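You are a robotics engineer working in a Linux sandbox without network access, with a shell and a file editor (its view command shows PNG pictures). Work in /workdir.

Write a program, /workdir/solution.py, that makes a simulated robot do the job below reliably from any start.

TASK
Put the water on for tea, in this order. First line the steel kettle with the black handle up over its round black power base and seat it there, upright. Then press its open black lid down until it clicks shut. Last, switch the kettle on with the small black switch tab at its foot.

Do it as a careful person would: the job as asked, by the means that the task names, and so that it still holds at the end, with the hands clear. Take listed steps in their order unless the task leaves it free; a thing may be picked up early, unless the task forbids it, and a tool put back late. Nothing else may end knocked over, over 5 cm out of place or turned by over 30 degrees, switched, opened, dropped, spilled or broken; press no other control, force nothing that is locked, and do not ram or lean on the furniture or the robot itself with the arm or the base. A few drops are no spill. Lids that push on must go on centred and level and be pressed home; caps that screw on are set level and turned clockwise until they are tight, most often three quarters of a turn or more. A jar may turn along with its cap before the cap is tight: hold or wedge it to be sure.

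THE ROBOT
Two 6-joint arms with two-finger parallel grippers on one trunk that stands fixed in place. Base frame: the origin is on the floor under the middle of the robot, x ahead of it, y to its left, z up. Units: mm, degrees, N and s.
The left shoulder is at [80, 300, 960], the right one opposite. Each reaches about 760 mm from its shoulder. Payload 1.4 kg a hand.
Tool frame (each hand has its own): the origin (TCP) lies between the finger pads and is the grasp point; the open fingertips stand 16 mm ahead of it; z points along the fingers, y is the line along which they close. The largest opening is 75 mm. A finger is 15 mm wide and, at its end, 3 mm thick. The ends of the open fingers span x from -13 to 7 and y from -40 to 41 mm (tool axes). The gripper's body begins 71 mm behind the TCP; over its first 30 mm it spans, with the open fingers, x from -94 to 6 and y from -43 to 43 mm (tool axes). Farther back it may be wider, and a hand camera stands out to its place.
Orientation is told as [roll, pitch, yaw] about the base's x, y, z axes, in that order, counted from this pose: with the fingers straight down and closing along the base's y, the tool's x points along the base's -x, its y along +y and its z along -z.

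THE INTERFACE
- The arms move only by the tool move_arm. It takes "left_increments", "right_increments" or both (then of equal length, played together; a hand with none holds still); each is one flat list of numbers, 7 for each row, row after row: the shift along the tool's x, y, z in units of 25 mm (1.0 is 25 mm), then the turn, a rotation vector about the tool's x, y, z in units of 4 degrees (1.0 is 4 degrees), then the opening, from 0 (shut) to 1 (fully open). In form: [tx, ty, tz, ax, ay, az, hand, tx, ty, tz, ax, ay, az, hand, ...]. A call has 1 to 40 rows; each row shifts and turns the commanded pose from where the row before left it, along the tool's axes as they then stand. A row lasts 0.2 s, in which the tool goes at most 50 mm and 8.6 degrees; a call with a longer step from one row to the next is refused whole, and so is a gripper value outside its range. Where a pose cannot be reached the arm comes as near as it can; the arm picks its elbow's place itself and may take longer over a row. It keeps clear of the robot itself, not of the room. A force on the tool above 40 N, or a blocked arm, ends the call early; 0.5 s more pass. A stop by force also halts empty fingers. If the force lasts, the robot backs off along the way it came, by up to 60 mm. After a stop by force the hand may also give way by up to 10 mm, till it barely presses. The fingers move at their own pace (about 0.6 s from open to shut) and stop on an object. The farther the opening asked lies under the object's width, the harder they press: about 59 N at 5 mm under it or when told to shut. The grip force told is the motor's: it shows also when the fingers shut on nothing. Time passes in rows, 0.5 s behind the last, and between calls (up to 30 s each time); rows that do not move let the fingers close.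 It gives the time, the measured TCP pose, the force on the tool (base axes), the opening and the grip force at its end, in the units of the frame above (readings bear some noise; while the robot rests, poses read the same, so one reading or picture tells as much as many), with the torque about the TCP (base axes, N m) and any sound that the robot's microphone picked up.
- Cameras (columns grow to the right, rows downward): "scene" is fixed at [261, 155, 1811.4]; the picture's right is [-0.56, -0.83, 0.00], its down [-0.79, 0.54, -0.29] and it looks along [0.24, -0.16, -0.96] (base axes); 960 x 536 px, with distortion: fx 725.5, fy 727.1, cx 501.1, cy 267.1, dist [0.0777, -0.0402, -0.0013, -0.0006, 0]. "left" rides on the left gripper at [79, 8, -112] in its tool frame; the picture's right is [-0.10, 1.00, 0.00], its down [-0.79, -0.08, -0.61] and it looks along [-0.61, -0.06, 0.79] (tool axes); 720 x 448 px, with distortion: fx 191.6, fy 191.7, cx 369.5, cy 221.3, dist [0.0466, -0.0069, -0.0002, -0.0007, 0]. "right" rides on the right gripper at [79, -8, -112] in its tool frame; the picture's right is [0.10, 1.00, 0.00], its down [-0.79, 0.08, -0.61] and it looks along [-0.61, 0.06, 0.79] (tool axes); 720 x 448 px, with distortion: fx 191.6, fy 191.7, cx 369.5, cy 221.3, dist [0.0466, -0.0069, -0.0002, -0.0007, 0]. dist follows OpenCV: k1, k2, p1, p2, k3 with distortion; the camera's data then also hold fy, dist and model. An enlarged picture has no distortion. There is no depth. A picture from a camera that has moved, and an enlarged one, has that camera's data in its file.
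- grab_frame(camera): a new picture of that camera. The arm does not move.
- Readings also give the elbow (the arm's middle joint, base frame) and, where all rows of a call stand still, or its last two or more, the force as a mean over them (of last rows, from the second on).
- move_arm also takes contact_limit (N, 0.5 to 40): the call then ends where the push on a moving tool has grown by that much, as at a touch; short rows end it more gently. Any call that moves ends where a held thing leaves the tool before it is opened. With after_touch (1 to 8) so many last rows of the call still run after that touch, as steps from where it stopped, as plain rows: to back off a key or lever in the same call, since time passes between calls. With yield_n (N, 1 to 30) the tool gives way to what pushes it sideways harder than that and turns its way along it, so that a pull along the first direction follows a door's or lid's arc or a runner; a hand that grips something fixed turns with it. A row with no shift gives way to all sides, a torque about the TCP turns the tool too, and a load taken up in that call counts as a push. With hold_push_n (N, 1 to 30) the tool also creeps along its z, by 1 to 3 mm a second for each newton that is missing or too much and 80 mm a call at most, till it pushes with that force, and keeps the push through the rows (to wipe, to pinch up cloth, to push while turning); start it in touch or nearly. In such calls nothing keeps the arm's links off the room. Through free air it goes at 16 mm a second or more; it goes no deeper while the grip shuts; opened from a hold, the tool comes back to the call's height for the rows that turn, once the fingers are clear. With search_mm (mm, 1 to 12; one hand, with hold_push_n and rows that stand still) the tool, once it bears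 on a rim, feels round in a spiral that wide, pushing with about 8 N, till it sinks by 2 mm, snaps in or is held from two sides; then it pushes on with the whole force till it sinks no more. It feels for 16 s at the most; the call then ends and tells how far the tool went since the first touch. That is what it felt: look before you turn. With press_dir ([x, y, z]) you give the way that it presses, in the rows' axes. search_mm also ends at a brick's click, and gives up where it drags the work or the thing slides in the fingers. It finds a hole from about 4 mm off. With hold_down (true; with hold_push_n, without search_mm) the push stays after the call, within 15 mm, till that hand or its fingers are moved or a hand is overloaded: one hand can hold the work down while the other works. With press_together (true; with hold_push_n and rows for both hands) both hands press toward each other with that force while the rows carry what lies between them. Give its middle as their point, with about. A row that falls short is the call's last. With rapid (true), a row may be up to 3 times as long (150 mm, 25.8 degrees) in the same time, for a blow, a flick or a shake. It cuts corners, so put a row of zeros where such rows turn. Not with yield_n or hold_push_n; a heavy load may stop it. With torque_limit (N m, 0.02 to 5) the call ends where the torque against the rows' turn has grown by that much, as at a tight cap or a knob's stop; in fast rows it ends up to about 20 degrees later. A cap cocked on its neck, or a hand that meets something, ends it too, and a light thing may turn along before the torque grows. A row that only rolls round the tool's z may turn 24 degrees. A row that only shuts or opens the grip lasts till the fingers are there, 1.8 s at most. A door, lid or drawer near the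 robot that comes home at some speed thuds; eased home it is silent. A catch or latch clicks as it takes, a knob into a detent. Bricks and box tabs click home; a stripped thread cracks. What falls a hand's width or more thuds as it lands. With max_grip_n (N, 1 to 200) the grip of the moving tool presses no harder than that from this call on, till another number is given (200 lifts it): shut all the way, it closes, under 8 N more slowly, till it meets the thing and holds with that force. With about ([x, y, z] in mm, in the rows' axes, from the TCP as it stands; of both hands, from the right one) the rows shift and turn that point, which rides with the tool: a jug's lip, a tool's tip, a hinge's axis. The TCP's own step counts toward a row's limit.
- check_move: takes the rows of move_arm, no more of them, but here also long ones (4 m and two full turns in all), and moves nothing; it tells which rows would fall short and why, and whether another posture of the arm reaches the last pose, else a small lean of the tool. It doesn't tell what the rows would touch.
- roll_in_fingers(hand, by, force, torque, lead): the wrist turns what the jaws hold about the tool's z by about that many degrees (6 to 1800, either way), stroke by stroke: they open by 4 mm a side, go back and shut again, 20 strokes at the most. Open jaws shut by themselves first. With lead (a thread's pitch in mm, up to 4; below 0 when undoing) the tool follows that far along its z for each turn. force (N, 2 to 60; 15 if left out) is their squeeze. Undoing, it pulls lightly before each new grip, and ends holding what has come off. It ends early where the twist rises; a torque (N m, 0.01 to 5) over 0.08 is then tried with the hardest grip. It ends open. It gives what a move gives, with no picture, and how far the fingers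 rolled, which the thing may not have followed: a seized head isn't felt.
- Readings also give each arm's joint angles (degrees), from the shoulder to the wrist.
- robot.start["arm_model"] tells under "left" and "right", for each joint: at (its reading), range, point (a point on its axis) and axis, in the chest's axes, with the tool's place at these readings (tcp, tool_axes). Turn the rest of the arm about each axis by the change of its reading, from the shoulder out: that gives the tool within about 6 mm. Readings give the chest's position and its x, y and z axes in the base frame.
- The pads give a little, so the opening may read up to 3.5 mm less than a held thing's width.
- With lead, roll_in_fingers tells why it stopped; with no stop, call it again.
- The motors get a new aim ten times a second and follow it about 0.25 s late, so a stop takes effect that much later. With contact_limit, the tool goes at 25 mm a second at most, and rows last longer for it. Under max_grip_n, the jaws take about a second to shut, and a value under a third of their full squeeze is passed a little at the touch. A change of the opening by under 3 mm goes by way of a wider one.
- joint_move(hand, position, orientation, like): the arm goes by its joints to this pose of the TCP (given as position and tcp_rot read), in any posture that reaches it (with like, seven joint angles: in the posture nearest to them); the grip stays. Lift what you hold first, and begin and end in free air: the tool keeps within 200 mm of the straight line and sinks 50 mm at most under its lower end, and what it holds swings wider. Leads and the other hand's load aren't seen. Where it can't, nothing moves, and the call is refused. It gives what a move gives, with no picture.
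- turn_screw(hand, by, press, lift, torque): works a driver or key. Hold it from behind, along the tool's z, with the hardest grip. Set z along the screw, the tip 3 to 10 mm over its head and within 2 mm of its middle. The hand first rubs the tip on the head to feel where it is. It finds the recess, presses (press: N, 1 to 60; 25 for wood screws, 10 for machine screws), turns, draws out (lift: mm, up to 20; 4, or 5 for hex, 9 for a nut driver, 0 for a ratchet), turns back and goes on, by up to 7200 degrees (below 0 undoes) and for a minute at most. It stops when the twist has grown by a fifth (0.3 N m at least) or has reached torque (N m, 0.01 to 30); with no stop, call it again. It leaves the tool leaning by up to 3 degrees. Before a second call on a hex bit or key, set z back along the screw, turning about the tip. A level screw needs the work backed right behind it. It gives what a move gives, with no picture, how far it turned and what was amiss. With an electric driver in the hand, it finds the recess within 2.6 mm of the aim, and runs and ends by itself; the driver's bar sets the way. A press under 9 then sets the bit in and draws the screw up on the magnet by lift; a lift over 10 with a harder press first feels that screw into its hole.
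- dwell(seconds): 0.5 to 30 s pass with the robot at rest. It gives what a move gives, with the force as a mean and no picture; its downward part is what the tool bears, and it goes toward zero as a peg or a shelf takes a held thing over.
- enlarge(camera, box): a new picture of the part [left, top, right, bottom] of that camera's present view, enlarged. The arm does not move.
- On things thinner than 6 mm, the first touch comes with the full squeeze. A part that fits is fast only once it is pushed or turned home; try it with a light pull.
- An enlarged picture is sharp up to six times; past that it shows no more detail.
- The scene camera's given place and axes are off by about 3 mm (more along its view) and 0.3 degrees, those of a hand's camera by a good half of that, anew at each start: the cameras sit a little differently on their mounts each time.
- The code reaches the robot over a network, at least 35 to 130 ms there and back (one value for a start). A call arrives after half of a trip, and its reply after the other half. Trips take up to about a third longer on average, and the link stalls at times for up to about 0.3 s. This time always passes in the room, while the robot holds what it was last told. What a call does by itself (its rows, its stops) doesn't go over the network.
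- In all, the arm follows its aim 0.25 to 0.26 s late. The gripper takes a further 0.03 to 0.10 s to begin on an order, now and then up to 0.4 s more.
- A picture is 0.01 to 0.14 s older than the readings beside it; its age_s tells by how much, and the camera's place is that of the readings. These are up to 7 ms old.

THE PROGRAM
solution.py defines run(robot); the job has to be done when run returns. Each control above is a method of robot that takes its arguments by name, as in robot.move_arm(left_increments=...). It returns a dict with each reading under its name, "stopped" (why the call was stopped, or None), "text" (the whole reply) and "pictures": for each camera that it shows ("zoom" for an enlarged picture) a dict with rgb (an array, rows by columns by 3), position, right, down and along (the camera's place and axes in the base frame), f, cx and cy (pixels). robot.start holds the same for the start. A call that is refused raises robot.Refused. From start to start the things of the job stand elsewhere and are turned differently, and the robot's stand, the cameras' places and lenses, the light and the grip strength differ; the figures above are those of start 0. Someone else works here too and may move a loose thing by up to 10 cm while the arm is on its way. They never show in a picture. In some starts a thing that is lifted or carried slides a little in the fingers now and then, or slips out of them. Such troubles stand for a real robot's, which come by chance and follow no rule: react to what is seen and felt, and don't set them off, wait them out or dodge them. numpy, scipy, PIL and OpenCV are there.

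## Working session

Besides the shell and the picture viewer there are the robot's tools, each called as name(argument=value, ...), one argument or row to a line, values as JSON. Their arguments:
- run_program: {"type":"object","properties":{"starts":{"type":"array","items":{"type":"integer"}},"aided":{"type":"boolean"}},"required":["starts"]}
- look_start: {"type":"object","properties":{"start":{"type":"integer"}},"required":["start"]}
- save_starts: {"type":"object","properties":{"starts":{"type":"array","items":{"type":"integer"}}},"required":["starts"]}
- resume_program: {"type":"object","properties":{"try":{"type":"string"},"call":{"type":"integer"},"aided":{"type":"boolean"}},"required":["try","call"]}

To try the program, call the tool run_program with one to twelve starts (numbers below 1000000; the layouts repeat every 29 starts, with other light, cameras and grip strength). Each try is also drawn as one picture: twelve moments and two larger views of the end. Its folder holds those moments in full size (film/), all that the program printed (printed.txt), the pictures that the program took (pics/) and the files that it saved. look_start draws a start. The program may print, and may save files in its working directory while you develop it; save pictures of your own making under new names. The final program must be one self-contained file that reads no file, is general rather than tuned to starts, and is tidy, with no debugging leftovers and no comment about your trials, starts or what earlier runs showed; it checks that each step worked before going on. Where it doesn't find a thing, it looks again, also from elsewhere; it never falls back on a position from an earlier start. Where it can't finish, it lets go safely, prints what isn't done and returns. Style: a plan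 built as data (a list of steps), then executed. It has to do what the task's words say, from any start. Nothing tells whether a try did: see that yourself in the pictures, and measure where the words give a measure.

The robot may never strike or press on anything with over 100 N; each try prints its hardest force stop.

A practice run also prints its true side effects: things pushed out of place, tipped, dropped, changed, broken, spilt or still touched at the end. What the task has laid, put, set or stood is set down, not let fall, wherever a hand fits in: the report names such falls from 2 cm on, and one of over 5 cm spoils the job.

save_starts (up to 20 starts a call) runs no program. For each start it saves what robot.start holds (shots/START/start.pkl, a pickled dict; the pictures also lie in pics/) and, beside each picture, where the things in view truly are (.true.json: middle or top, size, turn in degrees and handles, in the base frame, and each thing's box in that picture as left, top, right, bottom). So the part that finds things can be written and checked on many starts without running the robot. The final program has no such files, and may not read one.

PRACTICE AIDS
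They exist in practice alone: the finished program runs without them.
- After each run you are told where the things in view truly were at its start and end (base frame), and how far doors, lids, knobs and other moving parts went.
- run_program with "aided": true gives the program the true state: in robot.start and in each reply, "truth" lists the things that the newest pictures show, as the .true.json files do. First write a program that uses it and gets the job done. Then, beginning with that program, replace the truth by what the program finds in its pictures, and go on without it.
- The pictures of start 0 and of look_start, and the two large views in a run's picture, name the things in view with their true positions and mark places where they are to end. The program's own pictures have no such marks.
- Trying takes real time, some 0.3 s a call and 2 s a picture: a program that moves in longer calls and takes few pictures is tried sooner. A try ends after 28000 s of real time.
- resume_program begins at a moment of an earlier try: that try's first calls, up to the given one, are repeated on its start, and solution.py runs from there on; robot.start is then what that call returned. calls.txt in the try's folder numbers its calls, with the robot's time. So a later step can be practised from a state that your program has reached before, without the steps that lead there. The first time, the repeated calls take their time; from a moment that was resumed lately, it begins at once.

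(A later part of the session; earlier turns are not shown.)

```bash
cd /workdir; ls; ls dev; wc -l dev/prog.py; cat dev/mk.sh; cat dev/debug.py
```

```text
dev
pics
runs
shots
solution.py
start0
view
__pycache__
an1.py
an2.py
an3.py
b1.py
ba.py
cal.pkl
cb.py
clear.py
debug.py
ed.py
exp1.py
exp2.py
exp3.py
exp4.py
fr.py
geo.py
hand.py
hz.py
lg.py
lg.sh
lib.py
lk.py
lx.sh
mk.sh
model.json
montage.py
mp.py
p1.py
p2.py
prog.py
prog_v1.py
prog_v2.py
prog_v3.py
prog_v4.py
reach.py
reach2.py
reach3.py
side.py
sm.py
t1.py
t10.py
t11.py
t12.py
t2.py
t20.py
t21.py
t22.py
t23.py
t24.py
t25.py
t3.py
t30.py
t31.py
t32.py
t4.py
t5.py
t6.py
t7.py
t8.py
t9.py
tab.py
vision.py
1206 dev/prog.py
cd /workdir; if [ "$1" = clean ]; then cp dev/prog.py solution.py; else cat dev/prog.py dev/debug.py > solution.py; fi; python3 -c "import ast;ast.parse(open('solution.py').read())"


# ======== development hooks
import pickle, sys, time, copy
sys.path.insert(0,'/workdir/dev')
import lib as _lib
np.set_printoptions(precision=1,suppress=True,linewidth=200)
_LOG=open('log.txt','w'); _S=dict(r=None,T={},views=[],calls=0)
def _log(*a): print(f"[{_S['r']['time_s']:.0f}s]" if _S['r'] else '',*a,file=_LOG,flush=True)
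_read=Arm.read
def _r(self,reply):
    _S['r']=reply
    if reply.get('truth'): _S['T'].update(_lib.truth(reply['truth']))
    e=_lib.extra(reply)
    if e and reply is not self.robot.start and any('heard' in l or 'stop' in l for l in e): _log('  reply',e)
    return _read(self,reply)
Arm.read=_r
_fk=Job.find_kettle
def _f(j,*a):
    lid=j.lid; f=_fk(j,*a); _S.setdefault('fits',[]).append(f"K{f.count}/{f.share:.2f}"+('' if lid==j.lid else f' LID={j.lid:.0f}')); return f
Job.find_kettle=_f
_search=View.search
def _s(self,outline,*a):
    f=_search(self,outline,*a)
    if outline is base_outline: _S.setdefault('fits',[]).append(f"B{f.count}/{f.share:.2f}")
    return f
View.search=_s
_fit=View.fit
def _ft(self,outline,*a):
    f=_fit(self,outline,*a)
    if outline is base_outline and len(a)==4: _S.setdefault('fits',[]).append(f"b{f.count}/{f.share:.2f}")
    return f
View.fit=_ft
_init=View.__init__
def _i(self,p):
    self.pic=p; _init(self,p)
View.__init__=_i
def _state(j):
    s=' '.join(_S.pop('fits',[])); T=_S['T']
    if 'kettle' in T and j.kettle is not None:
        K=_lib.kettle_pose6(T); b=np.array(T['kettle base']['centre'])
        s+=f" | true h {K[2,3]-760:.0f} tilt {tilt(K):.1f} off {K[:2,3]-b[:2]} lid {T['kettle lid']['now']:.0f}"
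    if j.kettle is not None and j.base is not None:
        s+=f" | est h {j.kettle[2,3]-j.base[2,3]:.0f} tilt {tilt(j.kettle):.1f}/{tilt(j.base):.1f} off {j.kettle[:2,3]-j.base[:2,3]}"
    if j.near is not None:
        H=inverse(j.near)@j.arm.pose; s+=f" | hand {H[:3,3]}"
        if j.grip is not None: s+=f" slid {difference(j.grasp,j.grip)[3:]} gap {j.arm.gap} F {_S['r'][j.arm.hand+'_gripper_force']} bias {j.arm.bias}"
    return s
def _wrap(name):
    if not hasattr(Job,name): return None
    f=getattr(Job,name)
    def w(j,*a,**k):
        try: r=f(j,*a,**k)
        except Trouble as t: _log(name,'TROUBLE',t,_state(j)); raise
        caller=sys._getframe(1).f_code.co_name
        if (name,caller) in (('watch','carry_kettle'),('sees_base','is_seated')): return r
        _log({'sees_base':'watch'}.get(name,name),r if isinstance(r,(bool,np.bool_)) else '',_state(j), *(('grasp',[i for i,g in enumerate(TURNING_GRASPS) if g is j.grasp],'q',j.arm.joints.round()) if name=='approach' else ())); return r
    setattr(Job,name,w); return w
_W={n:_wrap(n) for n in ('survey','approach','close_in','take_handle','lift_kettle','watch','sees_base','carry_kettle','put_down','set_down','leave_handle','is_seated','shut_lid','lid_is_shut','press','press_tab','lamp_is_lit','let_go','lift_lid')}
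PLAN=[Step(s.aim,[_W.get(m.__name__,m) for m in s.moves],_W.get(s.check.__name__,s.check),s.attempts) for s in PLAN]

class _Proxy:
    def __init__(s,r): s._r=r
    def __getattr__(s,n):
        a=getattr(s._r,n)
        if n not in ('grab_frame','enlarge'): return a
        def f(**k):
            r=a(**k)
            if 'heard' in r['text']: _log('  picture reply',r['text'])
            if r.get('truth'): _S['T'].update(_lib.truth(r['truth']))
            return r
        return f
_run=run
def run(robot):
    t=time.time(); c=time.process_time()
    try: _run(_Proxy(robot))
    finally:
        _log('real',round(time.time()-t),'cpu',round(time.process_time()-c))
        for r in _LK: r['pic']=dict(r['pic'],rgb=cv2.imencode('.jpg',np.asarray(r['pic']['rgb'],np.uint8),[1,98])[1]); r['free']=cv2.imencode('.png',r['free'])[1]
        pickle.dump(_LK,open('looks.pkl','wb'))
_JL=open('joints.txt','w')
def _jw(name):
    f=getattr(Arm,name)
    def w(a,command,x):
        if name=='send_line' and sys._getframe(1).f_code.co_name=='send_joints': _log('REFUSED',a.joints,a.load[0])
        before=a.joints.copy(); aim=a.linkage.solve(command,a.joints)[0]
        try: f(a,command,x)
        finally: print(name[5],_S['r']['time_s'],round(a.load[0][2],1),*np.r_[before,aim,a.joints,a.sag(a.joints,a.load),a.bias].round(3),file=_JL,flush=True)
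    setattr(Arm,name,w)
_jw('send_line'); _jw('send_joints')

_LK=[]
def _vw(name):
    f=getattr(Job,name)
    def w(j,*a):
        v=f(j,*a)
        _LK.append(dict(kind=name,by=sys._getframe(1).f_code.co_name,t=_S['r']['time_s'],pic=v.pic,free=v.free.copy(),T=dict(_S['T']),pose=j.arm.pose,gap=j.arm.gap,
            state={k:x for k,x in vars(j).items() if k not in ('robot','arm','idle_arm')}))
        return v
    setattr(Job,name,w)
_vw('hand_view'); _vw('scene_view')
```

```bash
cd /workdir; sed -n 1,520p dev/prog.py
```

```text
"""Put the water on: seat the kettle on its base, press its lid shut, switch it on.

Lengths are in mm, angles in degrees, forces in N; poses are 4 x 4 matrices. Kettle and base
are found by fitting their outlines to the pictures. The left arm does all the work, guided
by its own camera wherever it is close to something.
"""
from collections import namedtuple
from contextlib import suppress
from functools import partial

import cv2
import numpy as np
from scipy.interpolate import splev, splprep
from scipy.spatial.distance import cdist
from scipy.spatial.transform import Rotation

X, Y, Z = np.eye(3)
FINGERS_DOWN = np.diag([-1., 1, -1])
FAST, SLOW, GENTLE = 150., 60., 25.


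class Trouble(Exception):
    """Something did not go as the step needs it."""


class Stopped(Trouble):
    """The arm has met something that does not give way."""


# ---------------------------------------------------------------------------- geometry

def unit(v):
    return v / np.maximum(np.linalg.norm(v, axis=-1, keepdims=True), 1e-9)


def dot(a, b):
    return np.sum(a * b, -1)


def ring(angles):
    a = np.radians(angles)
    return np.stack([np.cos(a), np.sin(a), 0 * a], -1)


def heading(v):
    return np.degrees(np.arctan2(v[1], v[0]))


def turn(vector):
    T = np.eye(4)
    T[:3, :3] = cv2.Rodrigues(np.radians(vector))[0]
    return T


def shift(vector):
    T = np.eye(4)
    T[:3, 3] = vector
    return T


def turn_about(point, vector):
    return shift(point) @ turn(vector) @ shift(-point)


def inverse(T):
    return np.linalg.inv(T)


def apply(T, points):
    return np.asarray(points, float) @ T[:3, :3].T + T[:3, 3]


def difference(A, B):
    """The shift and the turn that lead from pose A to pose B, in their common frame."""
    spin = Rotation.from_matrix(B[:3, :3] @ A[:3, :3].T).as_rotvec(degrees=True)
    return np.r_[B[:3, 3] - A[:3, 3], spin]


def moved(T, change):
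    return shift(change[:3]) @ turn_about(T[:3, 3], change[3:]) @ T


def apart(A, B):
    """Distance and angle between two poses."""
    return np.linalg.norm(difference(A, B).reshape(2, 3), axis=1)


def path(A, B, step, angle):
    """Poses that lead from A to B in equal steps of at most that length and angle."""
    count = max(1, int(np.ceil(max(apart(A, B) / [step, angle]))))
    return [moved(A, difference(A, B) * (i + 1) / count) for i in range(count)]


def upright(position, yaw=0.):
    return shift(position) @ turn(yaw * Z)


def tilt(T):
    return np.degrees(np.arccos(min(T[2, 2], 1.)))


def pointing(towards, dip, roll):
    """A tool that points towards a heading, so far under the level, rolled about itself."""
    return turn(towards * Z) @ turn((dip + 90.) * Y) @ turn(roll * Z)


# ---------------------------------------------------------------------------- shapes
# The kettle's frame lies under the middle of its foot, with x towards the handle.

COUNTER_HEIGHT = 760.
BASE_RADIUS, BASE_HEIGHT, SEAT_HEIGHT = 90.3, 23., 16.5
KETTLE_WEIGHT, KETTLE_MIDDLE = 11., np.array([5., 0, 80])
BODY_HEIGHTS, BODY_RADII = (22, 80, 135, 190), (78.3, 73.4, 67.4, 61.7)
BAND_HEIGHT, MOUTH_HEIGHT, MOUTH_RADIUS, SPOUT_LENGTH = 16.3, 195.7, 55.6, 20.
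GAUGE_SIDES = (-112., -92.)
HANDLE_KNOTS = ((60, 178.6), (85, 180.7), (107.2, 177.8), (119.5, 160), (123.6, 120),
                (126, 80), (120.3, 54.6), (100, 42.7), (76, 36.2))
HANDLE_RADIUS, GRIP_POINT = 11.1, np.array([97., 0, 180])
HINGE, LID_OPEN, LID_MIDDLE, LID_RADIUS, LID_LENGTH = np.array([61.6, 0, 199]), 82., 62.4, 58.2, 105.
KNOB, KNOB_PROFILE = np.array([77., 0, 24]), ((5, -8), (5, -6), (11.5, 0), (11.5, 2))
TAB = turn(-60. * Z) @ shift([112., 0, 26])
TAB_SIZE = np.array([28., 25, 5])
FINGERTIP = 16 * Z


def body_radius(height):
    return np.interp(height, BODY_HEIGHTS, BODY_RADII)


def handle_line(count):
    """Points and tangents along the middle of the handle."""
    curve = splprep(np.transpose(HANDLE_KNOTS), s=0)[0]
    along = np.linspace(0, 1, count)
    (x, z), (dx, dz) = splev(along, curve), splev(along, curve, der=1)
    return np.stack([x, 0 * x, z], -1), unit(np.stack([dx, 0 * x, dz], -1))


HANDLE, HANDLE_TANGENTS = handle_line(40)


def lid_frame(angle):
    """At the hinge; x runs along the lid and z out of its top."""
    return shift(HINGE) @ turn(angle * Y) @ turn(180. * Z)


def lowest_edge(kettle):
    """The point of the foot's rim, in the kettle's frame, that is lowest at this pose."""
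    return BODY_RADII[0] * unit(-kettle[2, :3] * [1, 1, 0])


def righted(kettle):
    """The kettle tipped upright about its lowest edge."""
    return turn_about(apply(kettle, lowest_edge(kettle)), tilt(kettle) * unit(np.cross(kettle[:3, 2], Z))) @ kettle


def box(low, high):
    return np.stack(np.meshgrid(*zip(low, high)), -1).reshape(-1, 3).astype(float)


def rod(start, end, radius):
    return np.vstack([box(p - radius, p + radius) for p in (start, end)])


def kettle_parts(lid):
    """Convex parts of the kettle."""
    around = ring(np.arange(0, 360, 15))
    return [np.vstack([around * BODY_RADII[0], around * BODY_RADII[-1] + MOUTH_HEIGHT * Z]),
            apply(lid_frame(lid), around * LID_RADIUS + LID_MIDDLE * X),
            apply(TAB, box([-35, -13, -6], [14, 13, 0])),
            *(rod(a, b, HANDLE_RADIUS) for a, b in zip(HANDLE[::3], HANDLE[3::3]))]


def hand_parts(gap):
    """Convex parts of a hand in its tool frame."""
    finger = np.array([(4, 0, 17), (-9, 0, 17), (4, 3, 17), (-9, 3, 17), (8, 0, -52),
                       (8, 25, -44), (-60, 0, -45), (-60, 25, -44)]) + gap / 2 * Y
    slide = box([-94, -10, -66], [8, gap / 2 + 24, -46])
    return [finger, finger * [1, -1, 1], slide, slide * [1, -1, 1],
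            box([-94, -44, -90], [8, 44, -58]), box([-80, -34, -130], [-10, 34, -80])]


CAMERA_STALK = rod(np.array([-10., 0, -120]), np.array([84., 0, -112]), 14)


STEEL, BLACK, GLOSSY, FLANK = range(4)


def edges(points, along, outward, surface, keep=True):
    """Rows of an outline: a point, the edge's direction, its outer side, the surface inside."""
    rows = np.column_stack([*np.broadcast_arrays(points, along, outward), np.full(len(points), surface)])
    return rows[np.broadcast_to(keep, len(rows))]


def body_edges(eye):
    heights = np.linspace(26, 176, 16)
    radii, slope = body_radius(heights), -.1
    cosine = (radii + slope * (eye[2] - heights)) / np.hypot(*eye[:2])
    rows = []
    for side in (1, -1):
        out = ring(heading(eye) + side * np.degrees(np.arccos(np.clip(cosine, -1, 1))))
        plain = (abs(cosine) < .85) & ((heights < 150) | (out[:, 0] > -.8))
        rows.append(edges(out * radii[:, None] + np.outer(heights, Z), Z + slope * out, out, FLANK, plain))

    angles = np.arange(2.5, 360, 5)
    out = ring(angles)
    band = out * BODY_RADII[0] + BAND_HEIGHT * Z
    sight = unit(eye - band)
    facing = dot(sight, out - slope * Z)
    rows.append(edges(band, ring(angles + 90), out * sight[:, 2:] - np.outer(facing, Z), STEEL, facing > .04))

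    spout = SPOUT_LENGTH * np.exp(-((angles - 180) / 17.3) ** 2)
    mouth = out * (MOUTH_RADIUS + spout)[:, None] + MOUTH_HEIGHT * Z
    along = unit(np.roll(mouth, -1, 0) - np.roll(mouth, 1, 0))
    rows.append(edges(mouth, along, np.cross(along, Z), BLACK, unit(eye - MOUTH_HEIGHT * Z)[2] > .6))

    heights = np.linspace(40, 130, 8)
    for angle, side in zip(GAUGE_SIDES, (-90, 90)):
        out = ring(angle)
        gauge = np.outer(body_radius(heights), out) + np.outer(heights, Z)
        rows.append(edges(gauge, Z + slope * out, ring(angle + side), BLACK, dot(unit(eye - gauge), out - slope * Z) > .25))
    return np.vstack(rows)


def handle_and_tab_edges(eye):
    sight = unit(eye - HANDLE)
    across = unit(np.cross(HANDLE_TANGENTS, sight))
    rows = []
    for out in (across, -across):
        points = HANDLE + HANDLE_RADIUS * out
        free = np.hypot(points[:, 0], points[:, 1]) > body_radius(points[:, 2]) + 4
        rows.append(edges(points, HANDLE_TANGENTS, out, BLACK, free & (abs(dot(HANDLE_TANGENTS, sight)) < .96)))
    for out, along in ((X, Y), (Y, X), (-Y, X)):
        points = (out + np.outer(np.linspace(-.65, .65, 4), along)) * TAB_SIZE / 2
        if dot(apply(inverse(TAB), eye) - points[0], out) > 0:
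            points -= TAB_SIZE * Z
        rows.append(edges(apply(TAB, points), TAB[:3, :3] @ along, TAB[:3, :3] @ out, BLACK))
    return np.vstack(rows)


def knob_edges(eye):
    """The sides of the knob's stem and head, where these stand out over the lid."""
    sight = unit(eye - KNOB)
    out = np.outer([1, 1, 1, 1, -1, -1, -1, -1], unit(np.cross(sight, Z)))
    radii, heights = np.tile(KNOB_PROFILE, (2, 1)).T
    return edges(KNOB + out * radii[:, None] + np.outer(heights, Z), Z, out, BLACK, -.1 < sight[2] < .3)


def lid_edges(eye, angle):
    lid = lid_frame(angle)
    eye = apply(inverse(lid), eye)
    angles = np.arange(0, 360, 10)
    out = ring(angles)
    points = out * LID_RADIUS + LID_MIDDLE * X
    sight = unit(eye - points)
    points[:, 2] = np.where((dot(sight, out) > 0) == (eye[2] > 0), -1.6, 2.)
    plain = (abs(sight[:, 2]) > .4) | (angle == 0) & (sight[:, 2] > .1) & (dot(sight, out) > -.3)
    rim = edges(points, ring(angles + 90), out, BLACK, plain & (points[:, 0] > 6) & (points[:, 0] < LID_LENGTH - 3))
    points = np.outer(np.linspace(-24, 24, 6), Y) + [LID_LENGTH, 0, 2]
    front = edges(points, Y, X, BLACK, unit(eye - points)[:, 2] > .4)
    rows = np.vstack([rim, front, knob_edges(eye)])
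    return np.hstack([apply(lid, rows[:, :3]), rows[:, 3:6] @ lid[:3, :3].T, rows[:, 6:9] @ lid[:3, :3].T, rows[:, 9:]])


def behind_body(points, eye, lid):
    """Which of the points the kettle's body hides from the eye, or its lid if an angle is given."""
    ray = points[:, None] + unit(eye - points)[:, None] * np.arange(8, 260, 9)[:, None]
    hit = (np.hypot(ray[..., 0], ray[..., 1]) < body_radius(ray[..., 2]) - 1.5) & (abs(ray[..., 2] - 96.5) < 96.5)
    if lid is not None:
        ray = apply(inverse(lid_frame(lid)), ray)
        hit |= (np.hypot(ray[..., 0] - LID_MIDDLE, ray[..., 1]) < LID_RADIUS + 4) & (abs(ray[..., 2] - 3.5) < 12.5)
    return hit.any(1)


def behind_balls(points, eye, centres, radius, nearest):
    offsets = centres - points[:, None]
    depth = dot(offsets, unit(eye - points)[:, None])
    return ((depth > nearest) & (dot(offsets, offsets) - depth ** 2 < radius ** 2)).any(1)


def kettle_outline(eye, lid):
    """The edges that show from an eye given in the kettle's frame."""
    body, fittings, cover = body_edges(eye), handle_and_tab_edges(eye), lid_edges(eye, lid)
    balls = np.vstack([HANDLE, apply(TAB, np.outer([-28, -14, 0], X) - 4 * Z)])
    return np.vstack([
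        body[~behind_body(body[:, :3], eye, lid) & ~behind_balls(body[:, :3], eye, balls, 16, -5)],
        fittings[~behind_body(fittings[:, :3], eye, lid) & ~behind_balls(fittings[:, :3], eye, HANDLE, 10, 6)],
        cover[~behind_body(cover[:, :3], eye, None) & ~behind_balls(cover[:, :3], eye, balls, 16, -5)]])


def base_outline(eye):
    """The base's lower edge on the near side and its upper edge on the far side."""
    angles = np.arange(0, 360, 4)
    out = ring(angles)
    far = dot(eye - BASE_RADIUS * out, out) < 0
    return edges(BASE_RADIUS * out + np.outer(np.where(far, BASE_HEIGHT, 2.), Z), ring(angles + 90), out, GLOSSY)


# ---------------------------------------------------------------------------- pictures

class Fit(namedtuple('Fit', 'pose count share')):
    """A pose, how many points of the outline lie on edges there, and what share of those in view."""

    def merit(self):
        return self.count * self.share


class View:
    """A picture with its camera, and a mask of what hides things in it."""

    def __init__(self, picture):
        u, _, v = np.linalg.svd(np.transpose([picture['right'], picture['down'], picture['along']]))
        self.axes, self.eye = u @ v, np.array(picture['position'], float)
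        self.focal = np.array([picture['f'], picture.get('fy', picture['f'])])
        self.centre = np.array([picture['cx'], picture['cy']])
        self.distortion = picture.get('dist', np.zeros(5))
        self.rgb = np.asarray(picture['rgb'], np.float32)
        low, high = self.rgb.min(2), self.rgb.max(2)
        self.layers = cv2.GaussianBlur(np.dstack([low, high, 1.4 * high - low]), (0, 0), .8)
        self.darkness = .6 * np.median(high)
        self.free = np.zeros(low.shape, np.uint8)
        self.free[3:-3, 3:-3] = 1

    def pixels(self, points):
        p = (points - self.eye) @ self.axes
        depth = np.maximum(p[..., 2], 1.)
        x, y = p[..., 0] / depth, p[..., 1] / depth
        k1, k2, p1, p2, k3 = self.distortion
        r = np.minimum(x * x + y * y, 6.)
        gain = 1 + r * (k1 + r * (k2 + r * k3))
        bent = [x * gain + 2 * p1 * x * y + p2 * (r + 2 * x * x), y * gain + p1 * (r + 2 * y * y) + 2 * p2 * x * y]
        return np.stack(bent, -1) * self.focal + self.centre

    def scale(self, point):
        """Pixels to a mm at that point."""
        return self.focal[0] / max((point - self.eye) @ self.axes[:, 2], 50.)

    def hide(self, parts, margin):
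        """Masks convex parts, widened by a margin in mm."""
        for points in parts:
            hull = cv2.convexHull(np.clip(self.pixels(points), -3000, 3000).astype(np.int32))
            cv2.fillConvexPoly(self.free, hull, 0)
            cv2.polylines(self.free, [hull], True, 0, 1 + int(2 * margin * self.scale(points.mean(0))))

    @staticmethod
    def sample(layer, pixels):
        if not pixels.size:
            return np.zeros(pixels.shape[:2] + layer.shape[2:])
        return cv2.remap(layer, pixels.astype(np.float32), None, cv2.INTER_LINEAR)

    def shade(self, pixels, surface):
        """Steel is told by its paleness, black by its darkness, glossy black also by its lack of colour."""
        return np.choose(surface.astype(int), np.moveaxis(self.sample(self.layers, pixels), -1, 0), mode='wrap')

    @staticmethod
    def rise(inner, outer, surface):
        """The step in shade that a surface's edge should have; a steel flank in shadow may be the darker side."""
        step = outer - inner
        return np.choose(surface.astype(int), [-step, step, step, np.maximum(-step, .6 * step)])

    def scores(self, outline, pose, offsets, width):
        """How well the outline's contrasts show, with the thing shifted by each of the offsets."""
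        rows = outline(apply(inverse(pose), self.eye))
        points, surface = apply(pose, rows[:, :3]), rows[:, 9]
        across = unit(np.cross(rows[:, 3:6] @ pose[:3, :3].T, self.eye - points))
        across *= width * np.sign(dot(across, rows[:, 6:9] @ pose[:3, :3].T))[:, None]
        inner, outer = (self.pixels(p + offsets[:, None]) for p in (points - across, points + across))
        shown = self.sample(self.free, inner) * self.sample(self.free, outer)
        inner, outer = self.shade(inner, surface), self.shade(outer, surface)
        contrast = self.rise(inner, outer, surface) / (inner + outer + 30)
        return np.sum(np.clip(contrast, -.2, .35) * shown, 1) / max(len(rows), 1)

    def best_edges(self, pixels, normals, surface, reach):
        """For each point, the offset along its normal to the likeliest edge, and that edge's contrast."""
        steps = np.arange(-reach - 2, reach + 2.1, .5)
        profile = self.shade(pixels[:, None] + normals[:, None] * steps[:, None], surface[:, None])
        rise = self.rise(profile[:, :-6], profile[:, 6:], surface[:, None])
        contrast, steps = rise / ((profile[:, 6:] + profile[:, :-6]) / 2 + 25), steps[3:-3]
        peak = (rise[:, 1:-1] >= rise[:, 2:]) & (rise[:, 1:-1] > rise[:, :-2])
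        merit = peak * np.clip(contrast[:, 1:-1], 0, .6) * np.exp(-.5 * (steps[1:-1] / (.8 * reach)) ** 2)
        row, best = np.arange(len(pixels)), merit.argmax(1) + 1
        before, at, after = (rise[row, best + i] for i in (-1, 0, 1))
        offsets = steps[best] + .25 * np.clip((before - after) / np.minimum(before - 2 * at + after, -1e-6), -1, 1)
        shown = self.sample(self.free, (pixels + normals * offsets[:, None])[None])[0]
        return offsets, contrast[row, best] * (merit.max(1) > 0) * shown

    def fit(self, outline, pose, prior, spread, reaches=(10, 8, 6, 4, 3, 3)):
        """Draws the outline onto the picture's edges; spread tells how far to trust the prior pose."""
        trust = np.asarray(spread, float) ** -2
        for reach in reaches:
            rows = outline(apply(inverse(pose), self.eye))
            rows = rows[self.sample(self.free, self.pixels(apply(pose, rows[:, :3]))[None])[0] > 0]
            if len(rows) < 8:
                return Fit(pose, 0, 0.)
            points = apply(pose, rows[:, :3])
            pixels = self.pixels(points)
            along, outward = (self.pixels(points + rows[:, i:i + 3] @ pose[:3, :3].T) - pixels for i in (3, 6))
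            normals = unit(along[:, ::-1] * [1, -1])
            normals *= np.where(dot(normals, outward) < 0, -1, 1)[:, None]
            offsets, contrast = self.best_edges(pixels, normals, rows[:, 9], reach)

            motions = [X, Y, Z] + [np.cross(np.radians(axis), points - pose[:3, 3]) for axis in (X, Y, Z)]
            slopes = np.stack([dot(self.pixels(points + .1 * m) - pixels, normals) / .1 for m in motions], 1)
            worth = np.clip((contrast - .08) / .3, 0, 1) / max(reach / 3, 1) ** 2
            change = np.zeros(6)
            for width in np.maximum(reach / np.array([1, 2, 4, 4]), .8):
                weights = worth / (1 + ((offsets - slopes @ change) / width) ** 2) ** 2
                change = np.linalg.solve(slopes.T @ (slopes * weights[:, None]) + np.diag(trust),
                                         slopes.T @ (weights * offsets) + trust * difference(pose, prior))
            pose = moved(pose, change)
        matched = (contrast > .12) & (abs(offsets - slopes @ change) < 1.5)
        lightest = self.sample(self.layers[..., 1], pixels[:, None] + normals[:, None] * np.c_[-2:3]).max(1)
        black_on_black = (rows[:, 9] == BLACK) & (lightest < self.darkness) & ~matched
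        return Fit(pose, int(matched.sum()), matched.sum() / max(np.sum(~black_on_black), 1))

    def search(self, outline, poses, offsets, width, spread, tries):
        """Fits the outline from the first pose, and from the most promising of all poses and offsets."""
        starts = []
        for pose in poses:
            scores = self.scores(outline, pose, offsets, width)
            starts.append((scores.max(), shift(offsets[scores.argmax()]) @ pose))
        starts.sort(key=lambda start: -start[0])
        fits = [self.fit(outline, pose, pose, spread) for _, pose in [(0, poses[0])] + starts[:tries]]
        return max(fits, key=Fit.merit)


def lattice(extent, step):
    """Offsets that fill a box of these half sizes."""
    axes = [step * np.arange(-(e // step), e // step + 1) for e in extent]
    return np.stack(np.meshgrid(*axes), -1).reshape(-1, 3).astype(float)


# ---------------------------------------------------------------------------- the arms

class Linkage:
    """The kinematics of one arm."""

    def __init__(self, start, hand):
        model, chest = start['arm_model'][hand], shift(start['chest position'])
        chest[:3, :3] = np.transpose(start['chest axes'])
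        self.used = np.ptp(model['range'], axis=1) > 0
        self.rest, limits, points, axes = (np.array(model[k])[self.used] for k in ('at', 'range', 'point', 'axis'))
        self.low, self.high = limits.T
        self.points, self.axes = apply(chest, points), unit(axes @ chest[:3, :3].T)
        self.tool = chest @ shift(model['tcp'])
        self.tool[:3, :3] = Rotation.from_matrix(chest[:3, :3] @ np.transpose(model['tool_axes'])).as_matrix()

    def chain(self, joints):
        """The tool's pose, and a point and the direction of each joint's axis."""
        T, points, axes = np.eye(4), [], []
        for point, axis, angle in zip(self.points, self.axes, joints - self.rest):
            points.append(apply(T, point))
            axes.append(T[:3, :3] @ axis)
            T = T @ turn_about(point, axis * angle)
        return T @ self.tool, np.array(points), np.array(axes)

    def solve(self, pose, joints):
        """The joint angles that come nearest to a pose from the given ones, and what they miss it by."""
        lever = 200.
        for _ in range(60):
            tool, points, axes = self.chain(joints)
            miss = difference(tool, pose) * np.repeat([1, np.radians(lever)], 3)
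            if np.linalg.norm(miss) < .05:
                break
            slopes = np.vstack([np.cross(axes, tool[:3, 3] - points).T, lever * axes.T])
            step = np.degrees(np.linalg.solve(slopes.T @ slopes + 100 * np.eye(6), slopes.T @ miss))
            joints = np.clip(joints + step * min(1, 20 / abs(step).max()), self.low, self.high)
        return joints, np.linalg.norm(miss)

    def links(self, joints):
        """Convex parts around the arm from its shoulder to its wrist."""
        points = self.chain(joints)[1]
        return [rod(points[i], points[i + 1], radius) for i, radius in ((1, 50), (2, 42), (3, 36), (4, 36))]


class Arm:
    """Drives an arm so that the sag and the friction of its soft joints are made up for."""

    STIFFNESS = np.radians([80e3, 80e3, 80e3, 10e3, 10e3, 10e3])
    FRICTION = np.array([.15, .62, .42, .3, .2, .25])
    LOAD_FRICTION = np.array([.08, .08, .08, .01, .01, .01])
    UNLOADED = (np.zeros(3), np.zeros(3))

    def __init__(self, robot, hand):
        self.robot, self.hand, self.linkage = robot, hand, Linkage(robot.start, hand)
        self.clicks, self.opening, self.load, self.bias = 0, 1., self.UNLOADED, np.zeros(6)
        self.read(robot.start)
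        self.command = self.pose

    def read(self, reply):
        self.gap = reply[self.hand + '_finger_gap']
        self.pose = shift(reply[self.hand + '_position'])
        self.pose[:3, :3] = Rotation.from_euler('xyz', reply[self.hand + '_tcp_rot'], True).as_matrix() @ FINGERS_DOWN
        angles = np.array(reply[self.hand + '_joint angles'])[self.linkage.used]
        self.joints = self.linkage.solve(self.pose, angles)[0]
        self.clicks += any(line.startswith('heard') and 'click' in line for line in reply['text'].splitlines())

    def parts(self, joints=None, tool=None):
        """Convex parts of arm and hand, as they stand or at other joint angles."""
        joints = self.joints if joints is None else joints
        tool = self.linkage.chain(joints)[0] if tool is None else tool
        return self.linkage.links(joints) + [apply(tool, part) for part in hand_parts(self.gap) + [CAMERA_STALK]]

    def sag(self, joints, load):
        """How far the command must lead each joint to bear a load: a force, and its point in the tool."""
        tool, points, axes = self.linkage.chain(joints)
        return -np.cross(axes, apply(tool, load[1]) - points) @ load[0] / self.STIFFNESS

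    def leeway(self, pose, load=UNLOADED):
        """The least room that any joint has left at this pose; below zero where it is out of reach."""
        joints, miss = min((self.linkage.solve(pose, seed) for seed in (self.joints, self.linkage.rest)),
                           key=lambda solution: round(solution[1]))
        both = np.array([joints, joints + self.sag(joints, load)])
        return min((both - self.linkage.low).min(), (self.linkage.high - both).min()) if miss < 1 else -miss

    def finish(self, reply):
        self.read(reply)
        if reply['stopped']:
            self.command = self.pose
            raise Stopped(reply['stopped'])
```

```bash
cd /workdir; sed -n 520,880p dev/prog.py
```

```text
    def send_rows(self, rows, **options):
        for first in range(0, len(rows), 40):
            increments = [float(x) for row in rows[first:first + 40] for x in (*row, self.opening)]
            self.finish(self.robot.move_arm(**{self.hand + '_increments': increments}, **options))

    def send_line(self, command, speed):
        poses = [self.command] + path(self.command, command, min(speed * .2, 45), min(speed * .05, 8))
        self.command = command
        self.send_rows([difference(np.eye(4), inverse(a) @ b) / np.repeat([25, 4], 3) for a, b in zip(poses, poses[1:])])

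    def send_joints(self, command, joints):
        like = np.zeros(len(self.linkage.used))
        like[self.linkage.used] = joints
        angles = Rotation.from_matrix(command[:3, :3] @ FINGERS_DOWN).as_euler('xyz', True)
        try:
            reply = self.robot.joint_move(hand=self.hand, position=command[:3, 3].tolist(),
                                          orientation=angles.tolist(), like=like.tolist())
        except self.robot.Refused:
            self.send_line(command, SLOW)
        else:
            self.command = command
            self.finish(reply)

    def drive(self, goal, speed=None, touching=False):
        """Goes to joint angles: in a straight line if a speed (mm/s) is given, else by the joints."""
        before, sag = self.joints, self.sag(goal, self.load)
        friction = self.FRICTION + self.LOAD_FRICTION * abs(sag)
        aim = goal + sag + self.bias + friction * np.clip((goal - before) / .3, -1, 1)
        aim = np.clip(aim, self.linkage.low + .5, self.linkage.high - .5)
        command = self.linkage.chain(aim)[0]
        if speed:
            self.send_line(command, speed)
        else:
            self.send_joints(command, aim)
        if not touching:
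            sliding = np.clip((self.joints - before) / .3, -1, 1)
            lag = aim - self.joints - self.sag(self.joints, self.load) - friction * sliding
            slack = friction * (1 - abs(sliding))
            self.bias = np.clip(self.bias + .5 * (np.clip(self.bias, lag - slack, lag + slack) - self.bias), -6, 6)

    def sweep(self, goal):
        """Goes a long way by the joints, in stages."""
        stages = int(abs(goal - self.joints).max() // 30) + 1
        for joints in np.linspace(self.joints, goal, stages + 1)[1:]:
            self.drive(joints)

    def go(self, pose, speed=None, touching=False):
        self.drive(self.linkage.solve(pose, self.joints)[0], speed, touching)

    def go_exactly(self, pose, speed):
        for _ in range(3):
            self.go(pose, speed)
            if (apart(self.pose, pose) < [1.5, .7]).all():
                break

    def relax(self):
        """Stops bearing or pressing anything."""
        self.load, self.bias = self.UNLOADED, np.zeros(6)
        with suppress(Stopped):
            self.go(self.pose, SLOW, touching=True)

    def set_opening(self, opening, squeeze=200):
        self.opening = opening
        self.send_rows([np.zeros(6)] * 5, max_grip_n=squeeze)


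# ---------------------------------------------------------------------------- the job

def handle_grasp(skew, roll, side=1):
    """Fingers above and below the handle's top bar, so that the kettle cannot swing in them.

    They come in skew to the bar, from one side or the other, which keeps them off the open lid.
    A roll about the bar leaves the wrist room to bear the weight, but makes the hold less firm.
    """
    return shift(GRIP_POINT) @ turn(-side * roll * X) @ pointing(180. - side * skew, 0, -side * 90.)


def fingertip(place, direction):
    return shift(place) @ direction @ shift(-FINGERTIP)


def knob_pinch(direction, lid):
    """Fingers on the lid's knob; they turn with the lid only as far as the knob cannot pivot in them."""
    turned = turn(lid * Y) @ direction @ turn(-lid * direction[1, 1] * Y)
    return fingertip(apply(lid_frame(lid), KNOB), turned) @ shift([2, 0, 11])


def way_to_knob(direction):
    pinch = knob_pinch(direction, 0)
    return shift(-170 * direction[:3, 2] * [1, 1, 0] + 10 * Z) @ pinch, pinch @ shift(-45 * Z), pinch


CARRYING_GRASPS = [handle_grasp(45, 15), handle_grasp(54, 10)]
TURNING_GRASPS = CARRYING_GRASPS + [handle_grasp(45, 15, -1), handle_grasp(54, 10, -1), handle_grasp(42, 22)]
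TURNS = (0, 25, -25, 40, -40, 55, -55)
LID_FINGERS = [pointing(towards, dip, -90.) for dip in (30, 24, 17) for towards in (165, 150)]
KNOB_FINGERS = [pointing(towards, dip, 0.) for dip in (32, 24) for towards in (105, 120, 135, 220)]
LID_LIFTS = (81, 88, 75, 84)  # the lid stays up only if let go near its stop, and the hand is no gauge of that
TAB_FINGERS = [pointing(185, dip, 0.) for dip in (55, 48, 42)]
GRASP_OPENING, KNOB_OPENING, STAND_OFF, CARRY_HEIGHT = .75, .6, 95., 38.
HANDLE_FROM_ARM = 226.
SWINGS = lattice([10, 30, 20], 10) - 10 * Y
WORK_AREA = lattice([220, 330, 0], 110) + [600, 50, 0]


class Job:
    """What is known of kettle and base, and the moves of which the plan is made."""

    def __init__(self, robot):
        self.robot, self.arm, self.idle_arm = robot, Arm(robot, 'left'), Arm(robot, 'right')
        self.counter, self.lid = COUNTER_HEIGHT, LID_OPEN
        self.kettle = self.base = None  # in the room, as the scene camera has them
        self.near = None  # the kettle as the hand's camera and the arm's readings have it
        self.grasp, self.grip = CARRYING_GRASPS[0], None  # the hand in the kettle's frame, as meant and as it holds
        self.picked_from = self.free_place = None  # where it was last picked up, and last stood on the counter
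        self.close_by, self.lid_lifts = False, list(LID_LIFTS)

    # -- looking

    def hand_view(self):
        view = View(self.robot.grab_frame(camera=self.arm.hand)['pictures'][self.arm.hand])
        view.hide([apply(self.arm.pose, part) for part in hand_parts(self.arm.gap)], 1.5)
        return view

    def scene_view(self, around=None):
        """The scene camera's picture, whole or enlarged about some points, with the arms masked."""
        if around is None:
            view = View(self.robot.grab_frame(camera='scene')['pictures']['scene'])
        else:
            whole = View(self.robot.start['pictures']['scene'])
            pixels = np.clip(whole.pixels(around), 0, whole.free.shape[::-1])
            frame = [int(x) for x in (*pixels.min(0), *pixels.max(0))]
            view = View(self.robot.enlarge(camera='scene', box=frame)['pictures']['zoom'])
        held = self.grip is not None
        view.hide(self.arm.parts(tool=self.kettle @ self.grip if held else None), 4 if held else 12)
        view.hide(self.idle_arm.parts(), 12)
        return view

    def find_kettle(self, view, poses, offsets, width, spread, tries):
        """The best fit of the kettle; the lid is taken to have moved where it fits clearly better so."""
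        same, moved_lid = (partial(kettle_outline, lid=lid) for lid in (self.lid, LID_OPEN - self.lid))
        found = view.search(same, poses, offsets, width, spread, tries)
        if found.share > .8:
            other = view.fit(moved_lid, found.pose, found.pose, spread)
        else:
            other = view.search(moved_lid, [found.pose] + poses, offsets, width, spread, tries)
        rival = view.fit(same, other.pose, other.pose, spread, (3, 3))
        if other.share > .8 and other.merit() > 1.1 * max(found.merit(), rival.merit(), 32):
            self.lid, found = LID_OPEN - self.lid, other
        return found

    def spot_kettle(self, view, slack):
        """The standing kettle where it was if it still shows there, or else anywhere on the counter."""
        spread = [30, 30, 8 * slack, 3 * slack, 3 * slack, 15]
        if self.kettle is not None:
            height = SEAT_HEIGHT if self.base is not None and self.gap_to_base() < BASE_RADIUS else 0.
            found = self.find_kettle(view, [self.standing(height)], lattice([20, 20, 0], 5), 4 * slack, spread, 1)
            if found.count > 45 and found.share > .8:
                return found.pose
        poses = [upright(place + self.counter * Z, yaw) for place in WORK_AREA for yaw in range(0, 360, 12)]
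        found = self.find_kettle(view, poses, lattice([50, 50, 0], 10), 6 * slack, spread, 8)
        return found.pose if found.count > 45 and found.share > .65 else None

    def spot_base(self, view, places):
        """The base where it was if it still shows there, or else near one of the places."""
        view.hide([apply(self.kettle, part) for part in kettle_parts(self.lid)], 4)
        flat = [.1, .01, .01, .01]
        if self.base is not None:
            before = upright([*self.base[:2, 3], self.counter])
            found = view.fit(base_outline, before, before, [2, 2, *flat], (5, 4, 3, 3))
            if found.count > 15 and found.share > .5:
                return found.pose
        poses = [upright([x, y, self.counter]) for x, y, _ in places]
        found = view.search(base_outline, poses, lattice([56, 56, 0], 7), 6, [30, 30, *flat], 5)
        inside = view.pixels(apply(found.pose, ring(np.arange(0, 360, 20)) * 50 + SEAT_HEIGHT * Z))[None]
        light = view.sample(view.layers[..., 1], inside)[view.sample(view.free, inside) > 0]
        dark = len(light) > 3 and np.median(light) < view.darkness
        return found.pose if found.count > 24 and found.share > .55 and dark else None

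    def look_out(self, yaw):
        """Holds the hand high and near the shoulder, where it hides nothing and sees the counter."""
        place = self.arm.linkage.points[1] + 330 * ring(yaw) + 230 * Z
        self.swing(shift(place) @ pointing(yaw, 30, 0.), 100)

    def survey(self):
        """Finds kettle and base with the scene camera; failing that, from elsewhere and with the hand's."""
        kettle = base = None
        for yaw, camera in ((None, 'scene'), (-50, 'scene'), (10, 'scene'), (-25, 'hand'), (-50, 'hand')):
            if yaw is not None:
                self.look_out(yaw)
            view = self.scene_view() if camera == 'scene' else self.hand_view()
            if kettle is None:
                kettle = self.spot_kettle(view, 1 if camera == 'scene' else 2)
                if kettle is not None and self.kettle is None:
                    self.counter = kettle[2, 3]
            if kettle is not None:
                self.kettle = kettle
                base = self.spot_base(view, WORK_AREA)
                if base is None and self.base is not None and self.gap_to_base() < BASE_RADIUS:
                    base = self.base
            if base is not None:
                self.base = base
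                return
        raise Trouble('the kettle was not found' if kettle is None else 'the base was not found')

    def gauge_counter(self):
        """Takes the counter's height from the kettle where it first stands, seen enlarged as it will be later."""
        if self.free_place is None:
            self.look_over()
            self.counter = self.kettle[2, 3]
            self.survey()
            self.free_place = self.standing(0.)

    def look_close(self, doubt=10, turn_doubt=4):
        """Finds the kettle with the hand's camera, within about that many mm of where it is expected."""
        view = self.hand_view()
        axes = (Y, self.grasp[:3, 1] * np.sign(self.grasp[1, 1]))
        swung = [self.near @ turn_about(GRIP_POINT, angle * axis) for angle in range(-42, 20, 6) for axis in axes]
        askew = [turn_about(view.eye, 5 * axis) @ self.near for axis in (X, Y, Z, -X, -Y, -Z)]
        fits = []
        for poses, extent in (([], doubt), (swung, 10), (askew, max(doubt, 35))):
            offsets = lattice([extent] * 3, 5)
            fits.append(self.find_kettle(view, [self.near] + poses, offsets, 4, np.repeat([20, turn_doubt], 3), 4))
            if fits[-1].count > 24 and fits[-1].share > .8:
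                break
        found = max(fits, key=Fit.merit)
        if found.merit() < 20 or found.share < .62:
            raise Trouble('the hand does not see the kettle where it was')
        self.near = found.pose
        return view

    def look_under(self, view):
        """Places the base relative to the kettle, from a hand's view in which the kettle was just found."""
        view.hide([apply(self.near, part) for part in kettle_parts(self.lid)], 2)
        to_hand = self.near @ inverse(self.kettle)
        expected = to_hand @ upright([*self.base[:2, 3], self.counter])
        for extent, doubt, count, share in ((20, 20, 16, .55), (0, 2, 9, .7), (110, 20, 26, .7)):
            found = view.search(base_outline, [expected], lattice([extent, extent, 0], 4), 4,
                                [doubt, doubt, 3, 1, 1, .01], 1)
            if found.count >= count and found.share > share:
                self.base = inverse(to_hand) @ found.pose
                return True
        return False

    def look_over(self):
        """Finds the kettle with the scene camera, enlarged to take in the base as well."""
        view = self.scene_view(np.vstack([apply(self.kettle, box([-100, -120, 0], [140, 100, 300])),
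                                          self.base[:3, 3] + box([-150, -150, 0], [150, 150, 0])]))
        found = self.find_kettle(view, [self.kettle], lattice([12, 12, 0], 4), 4, [15, 15, 8, 3, 3, 4], 1)
        if found.share < .75 and self.grip is not None:
            poses = [self.kettle @ turn_about(GRIP_POINT, swing) for swing in SWINGS]
            swung = self.find_kettle(view, poses, lattice([24, 24, 0], 8), 6, [20, 20, 12, 8, 8, 8], 8)
            found = swung if swung.count > 50 and swung.share > .8 else found
        if found.count > 35 and found.share > .6:
            self.kettle = found.pose
        return view

    def sees_base(self, hand_view, scene_view):
        """Finds the base anew: with the hand's camera once the kettle is over it, or else from above."""
        if self.gap_to_base() < 50 and self.look_under(hand_view):
            return True
        base = self.spot_base(scene_view, self.base[:3, 3] + lattice([110, 110, 0], 110))
        self.base = self.base if base is None else base
        return base is not None

    def standing(self, height):
        """The kettle where it is, but upright and at that height over the counter."""
        return upright([*self.kettle[:2, 3], self.counter + height], heading(self.kettle[:3, 0]))

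    def gap_to_base(self):
        return np.linalg.norm(self.kettle[:2, 3] - self.base[:2, 3])

    # -- moving the empty hand

    def make_room(self):
        """Turns the idle arm out to its side, away from the counter and from the working hand."""
        self.idle_arm.sweep(self.idle_arm.linkage.rest - [28, 0, 0, 0, 0, 0])

    def clearance(self, joints):
        """How far arm and hand stay from the kettle and the counter at these joint angles."""
        points = np.vstack([(part[:, None] + part).reshape(-1, 3) / 2 for part in self.arm.parts(joints)[1:]])
        if self.kettle is None:
            return points[:, 2].min() - self.counter - HINGE[2] - LID_LENGTH
        local = apply(inverse(self.kettle), points)
        beside, above = np.hypot(local[:, 0], local[:, 1]) - BODY_RADII[0], local[:, 2] - HINGE[2] - KNOB[2]
        return min(np.hypot(np.maximum(beside, 0), np.maximum(above, 0)).min(),
                   cdist(local, np.vstack([HANDLE, TAB[:3, 3]])).min() - 15,
                   cdist(local, [apply(lid_frame(self.lid), LID_MIDDLE * X)]).min() - LID_RADIUS,
                   2 * (points[:, 2].min() - self.counter))

    def swing_over(self, pose, room):
        """Goes over to a pose with the shoulder raised till there is that much room; gives the joints there."""
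        start, goal = self.arm.joints, self.arm.linkage.solve(pose, self.arm.joints)[0]
        for lift in range(0, 70, 8):
            rise = np.array([0, -lift, 0, 0, 0, 0])
            if all(self.clearance(start + rise + t * (goal - start)) > room for t in np.linspace(.1, .9, 12)):
                break
        if lift:
            self.arm.sweep(start + rise)
        self.arm.sweep(goal + rise)
        return goal

    def swing(self, pose, room):
        self.arm.sweep(self.swing_over(pose, room))

    @staticmethod
    def choose(options, leeway, ample=12):
        """The first option that leaves the joints ample room, or else the roomiest."""
        rooms = []
        for option in options:
            rooms.append(leeway(option))
            if rooms[-1] >= ample:
                return option
        if max(rooms) < 0:
            raise Trouble('the kettle is out of reach')
        return options[int(np.argmax(rooms))]

    def close_in(self, target, tolerance, speed):
        """Brings the hand to a pose in the kettle's frame, by sight."""
        self.close_by = True
        for _ in range(5):
            self.arm.go_exactly(self.near @ target, speed)
            self.look_close()
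            if (apart(self.arm.pose, self.near @ target) < [tolerance, tolerance]).all():
                return
        if (apart(self.arm.pose, self.near @ target) > [2 * tolerance, 2 * tolerance]).any():
            raise Trouble('the hand does not get to its place')

    def press(self, target, forces):
        """Pushes the fingertips down at a pose in the kettle's frame, ever harder till it clicks or holds."""
        clicks = self.arm.clicks
        with suppress(Stopped):
            for force in forces:
                self.arm.load = (force * Z, FINGERTIP)
                self.arm.go(self.near @ target, GENTLE if force == 0 else SLOW, touching=True)
                if self.arm.clicks > clicks:
                    break
        self.arm.load = Arm.UNLOADED
        self.arm.go(self.near @ shift(35 * Z) @ target, SLOW)

    def back_off(self):
        if self.close_by:
            self.arm.go(self.arm.pose @ shift(-STAND_OFF * Z), FAST)
        self.close_by = False

    # -- seating the kettle

    def over_base(self, height):
        """The kettle at a height over its base, turned so that handle and tab are easy to reach."""
        yaw = heading(self.base[:3, 3] - self.arm.linkage.points[0]) + HANDLE_FROM_ARM
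        return self.base @ upright(height * Z, yaw - heading(self.base[:3, 0]))

    def grasp_leeway(self, grasp, start, end):
        """The room that the joints have while they take the kettle from one pose to another."""
        load, start, end = self.weight(grasp), start @ grasp, end @ grasp
        return min(*(self.arm.leeway(pose @ shift(-STAND_OFF * Z)) + 4 for pose in (start, end)),
                   *(self.arm.leeway(pose, load) for pose in [start] + path(start, end, 130, 40)))

    def make_handy(self):
        """Where no firm grasp reaches all the way to the base, first turns the kettle on the spot."""
```

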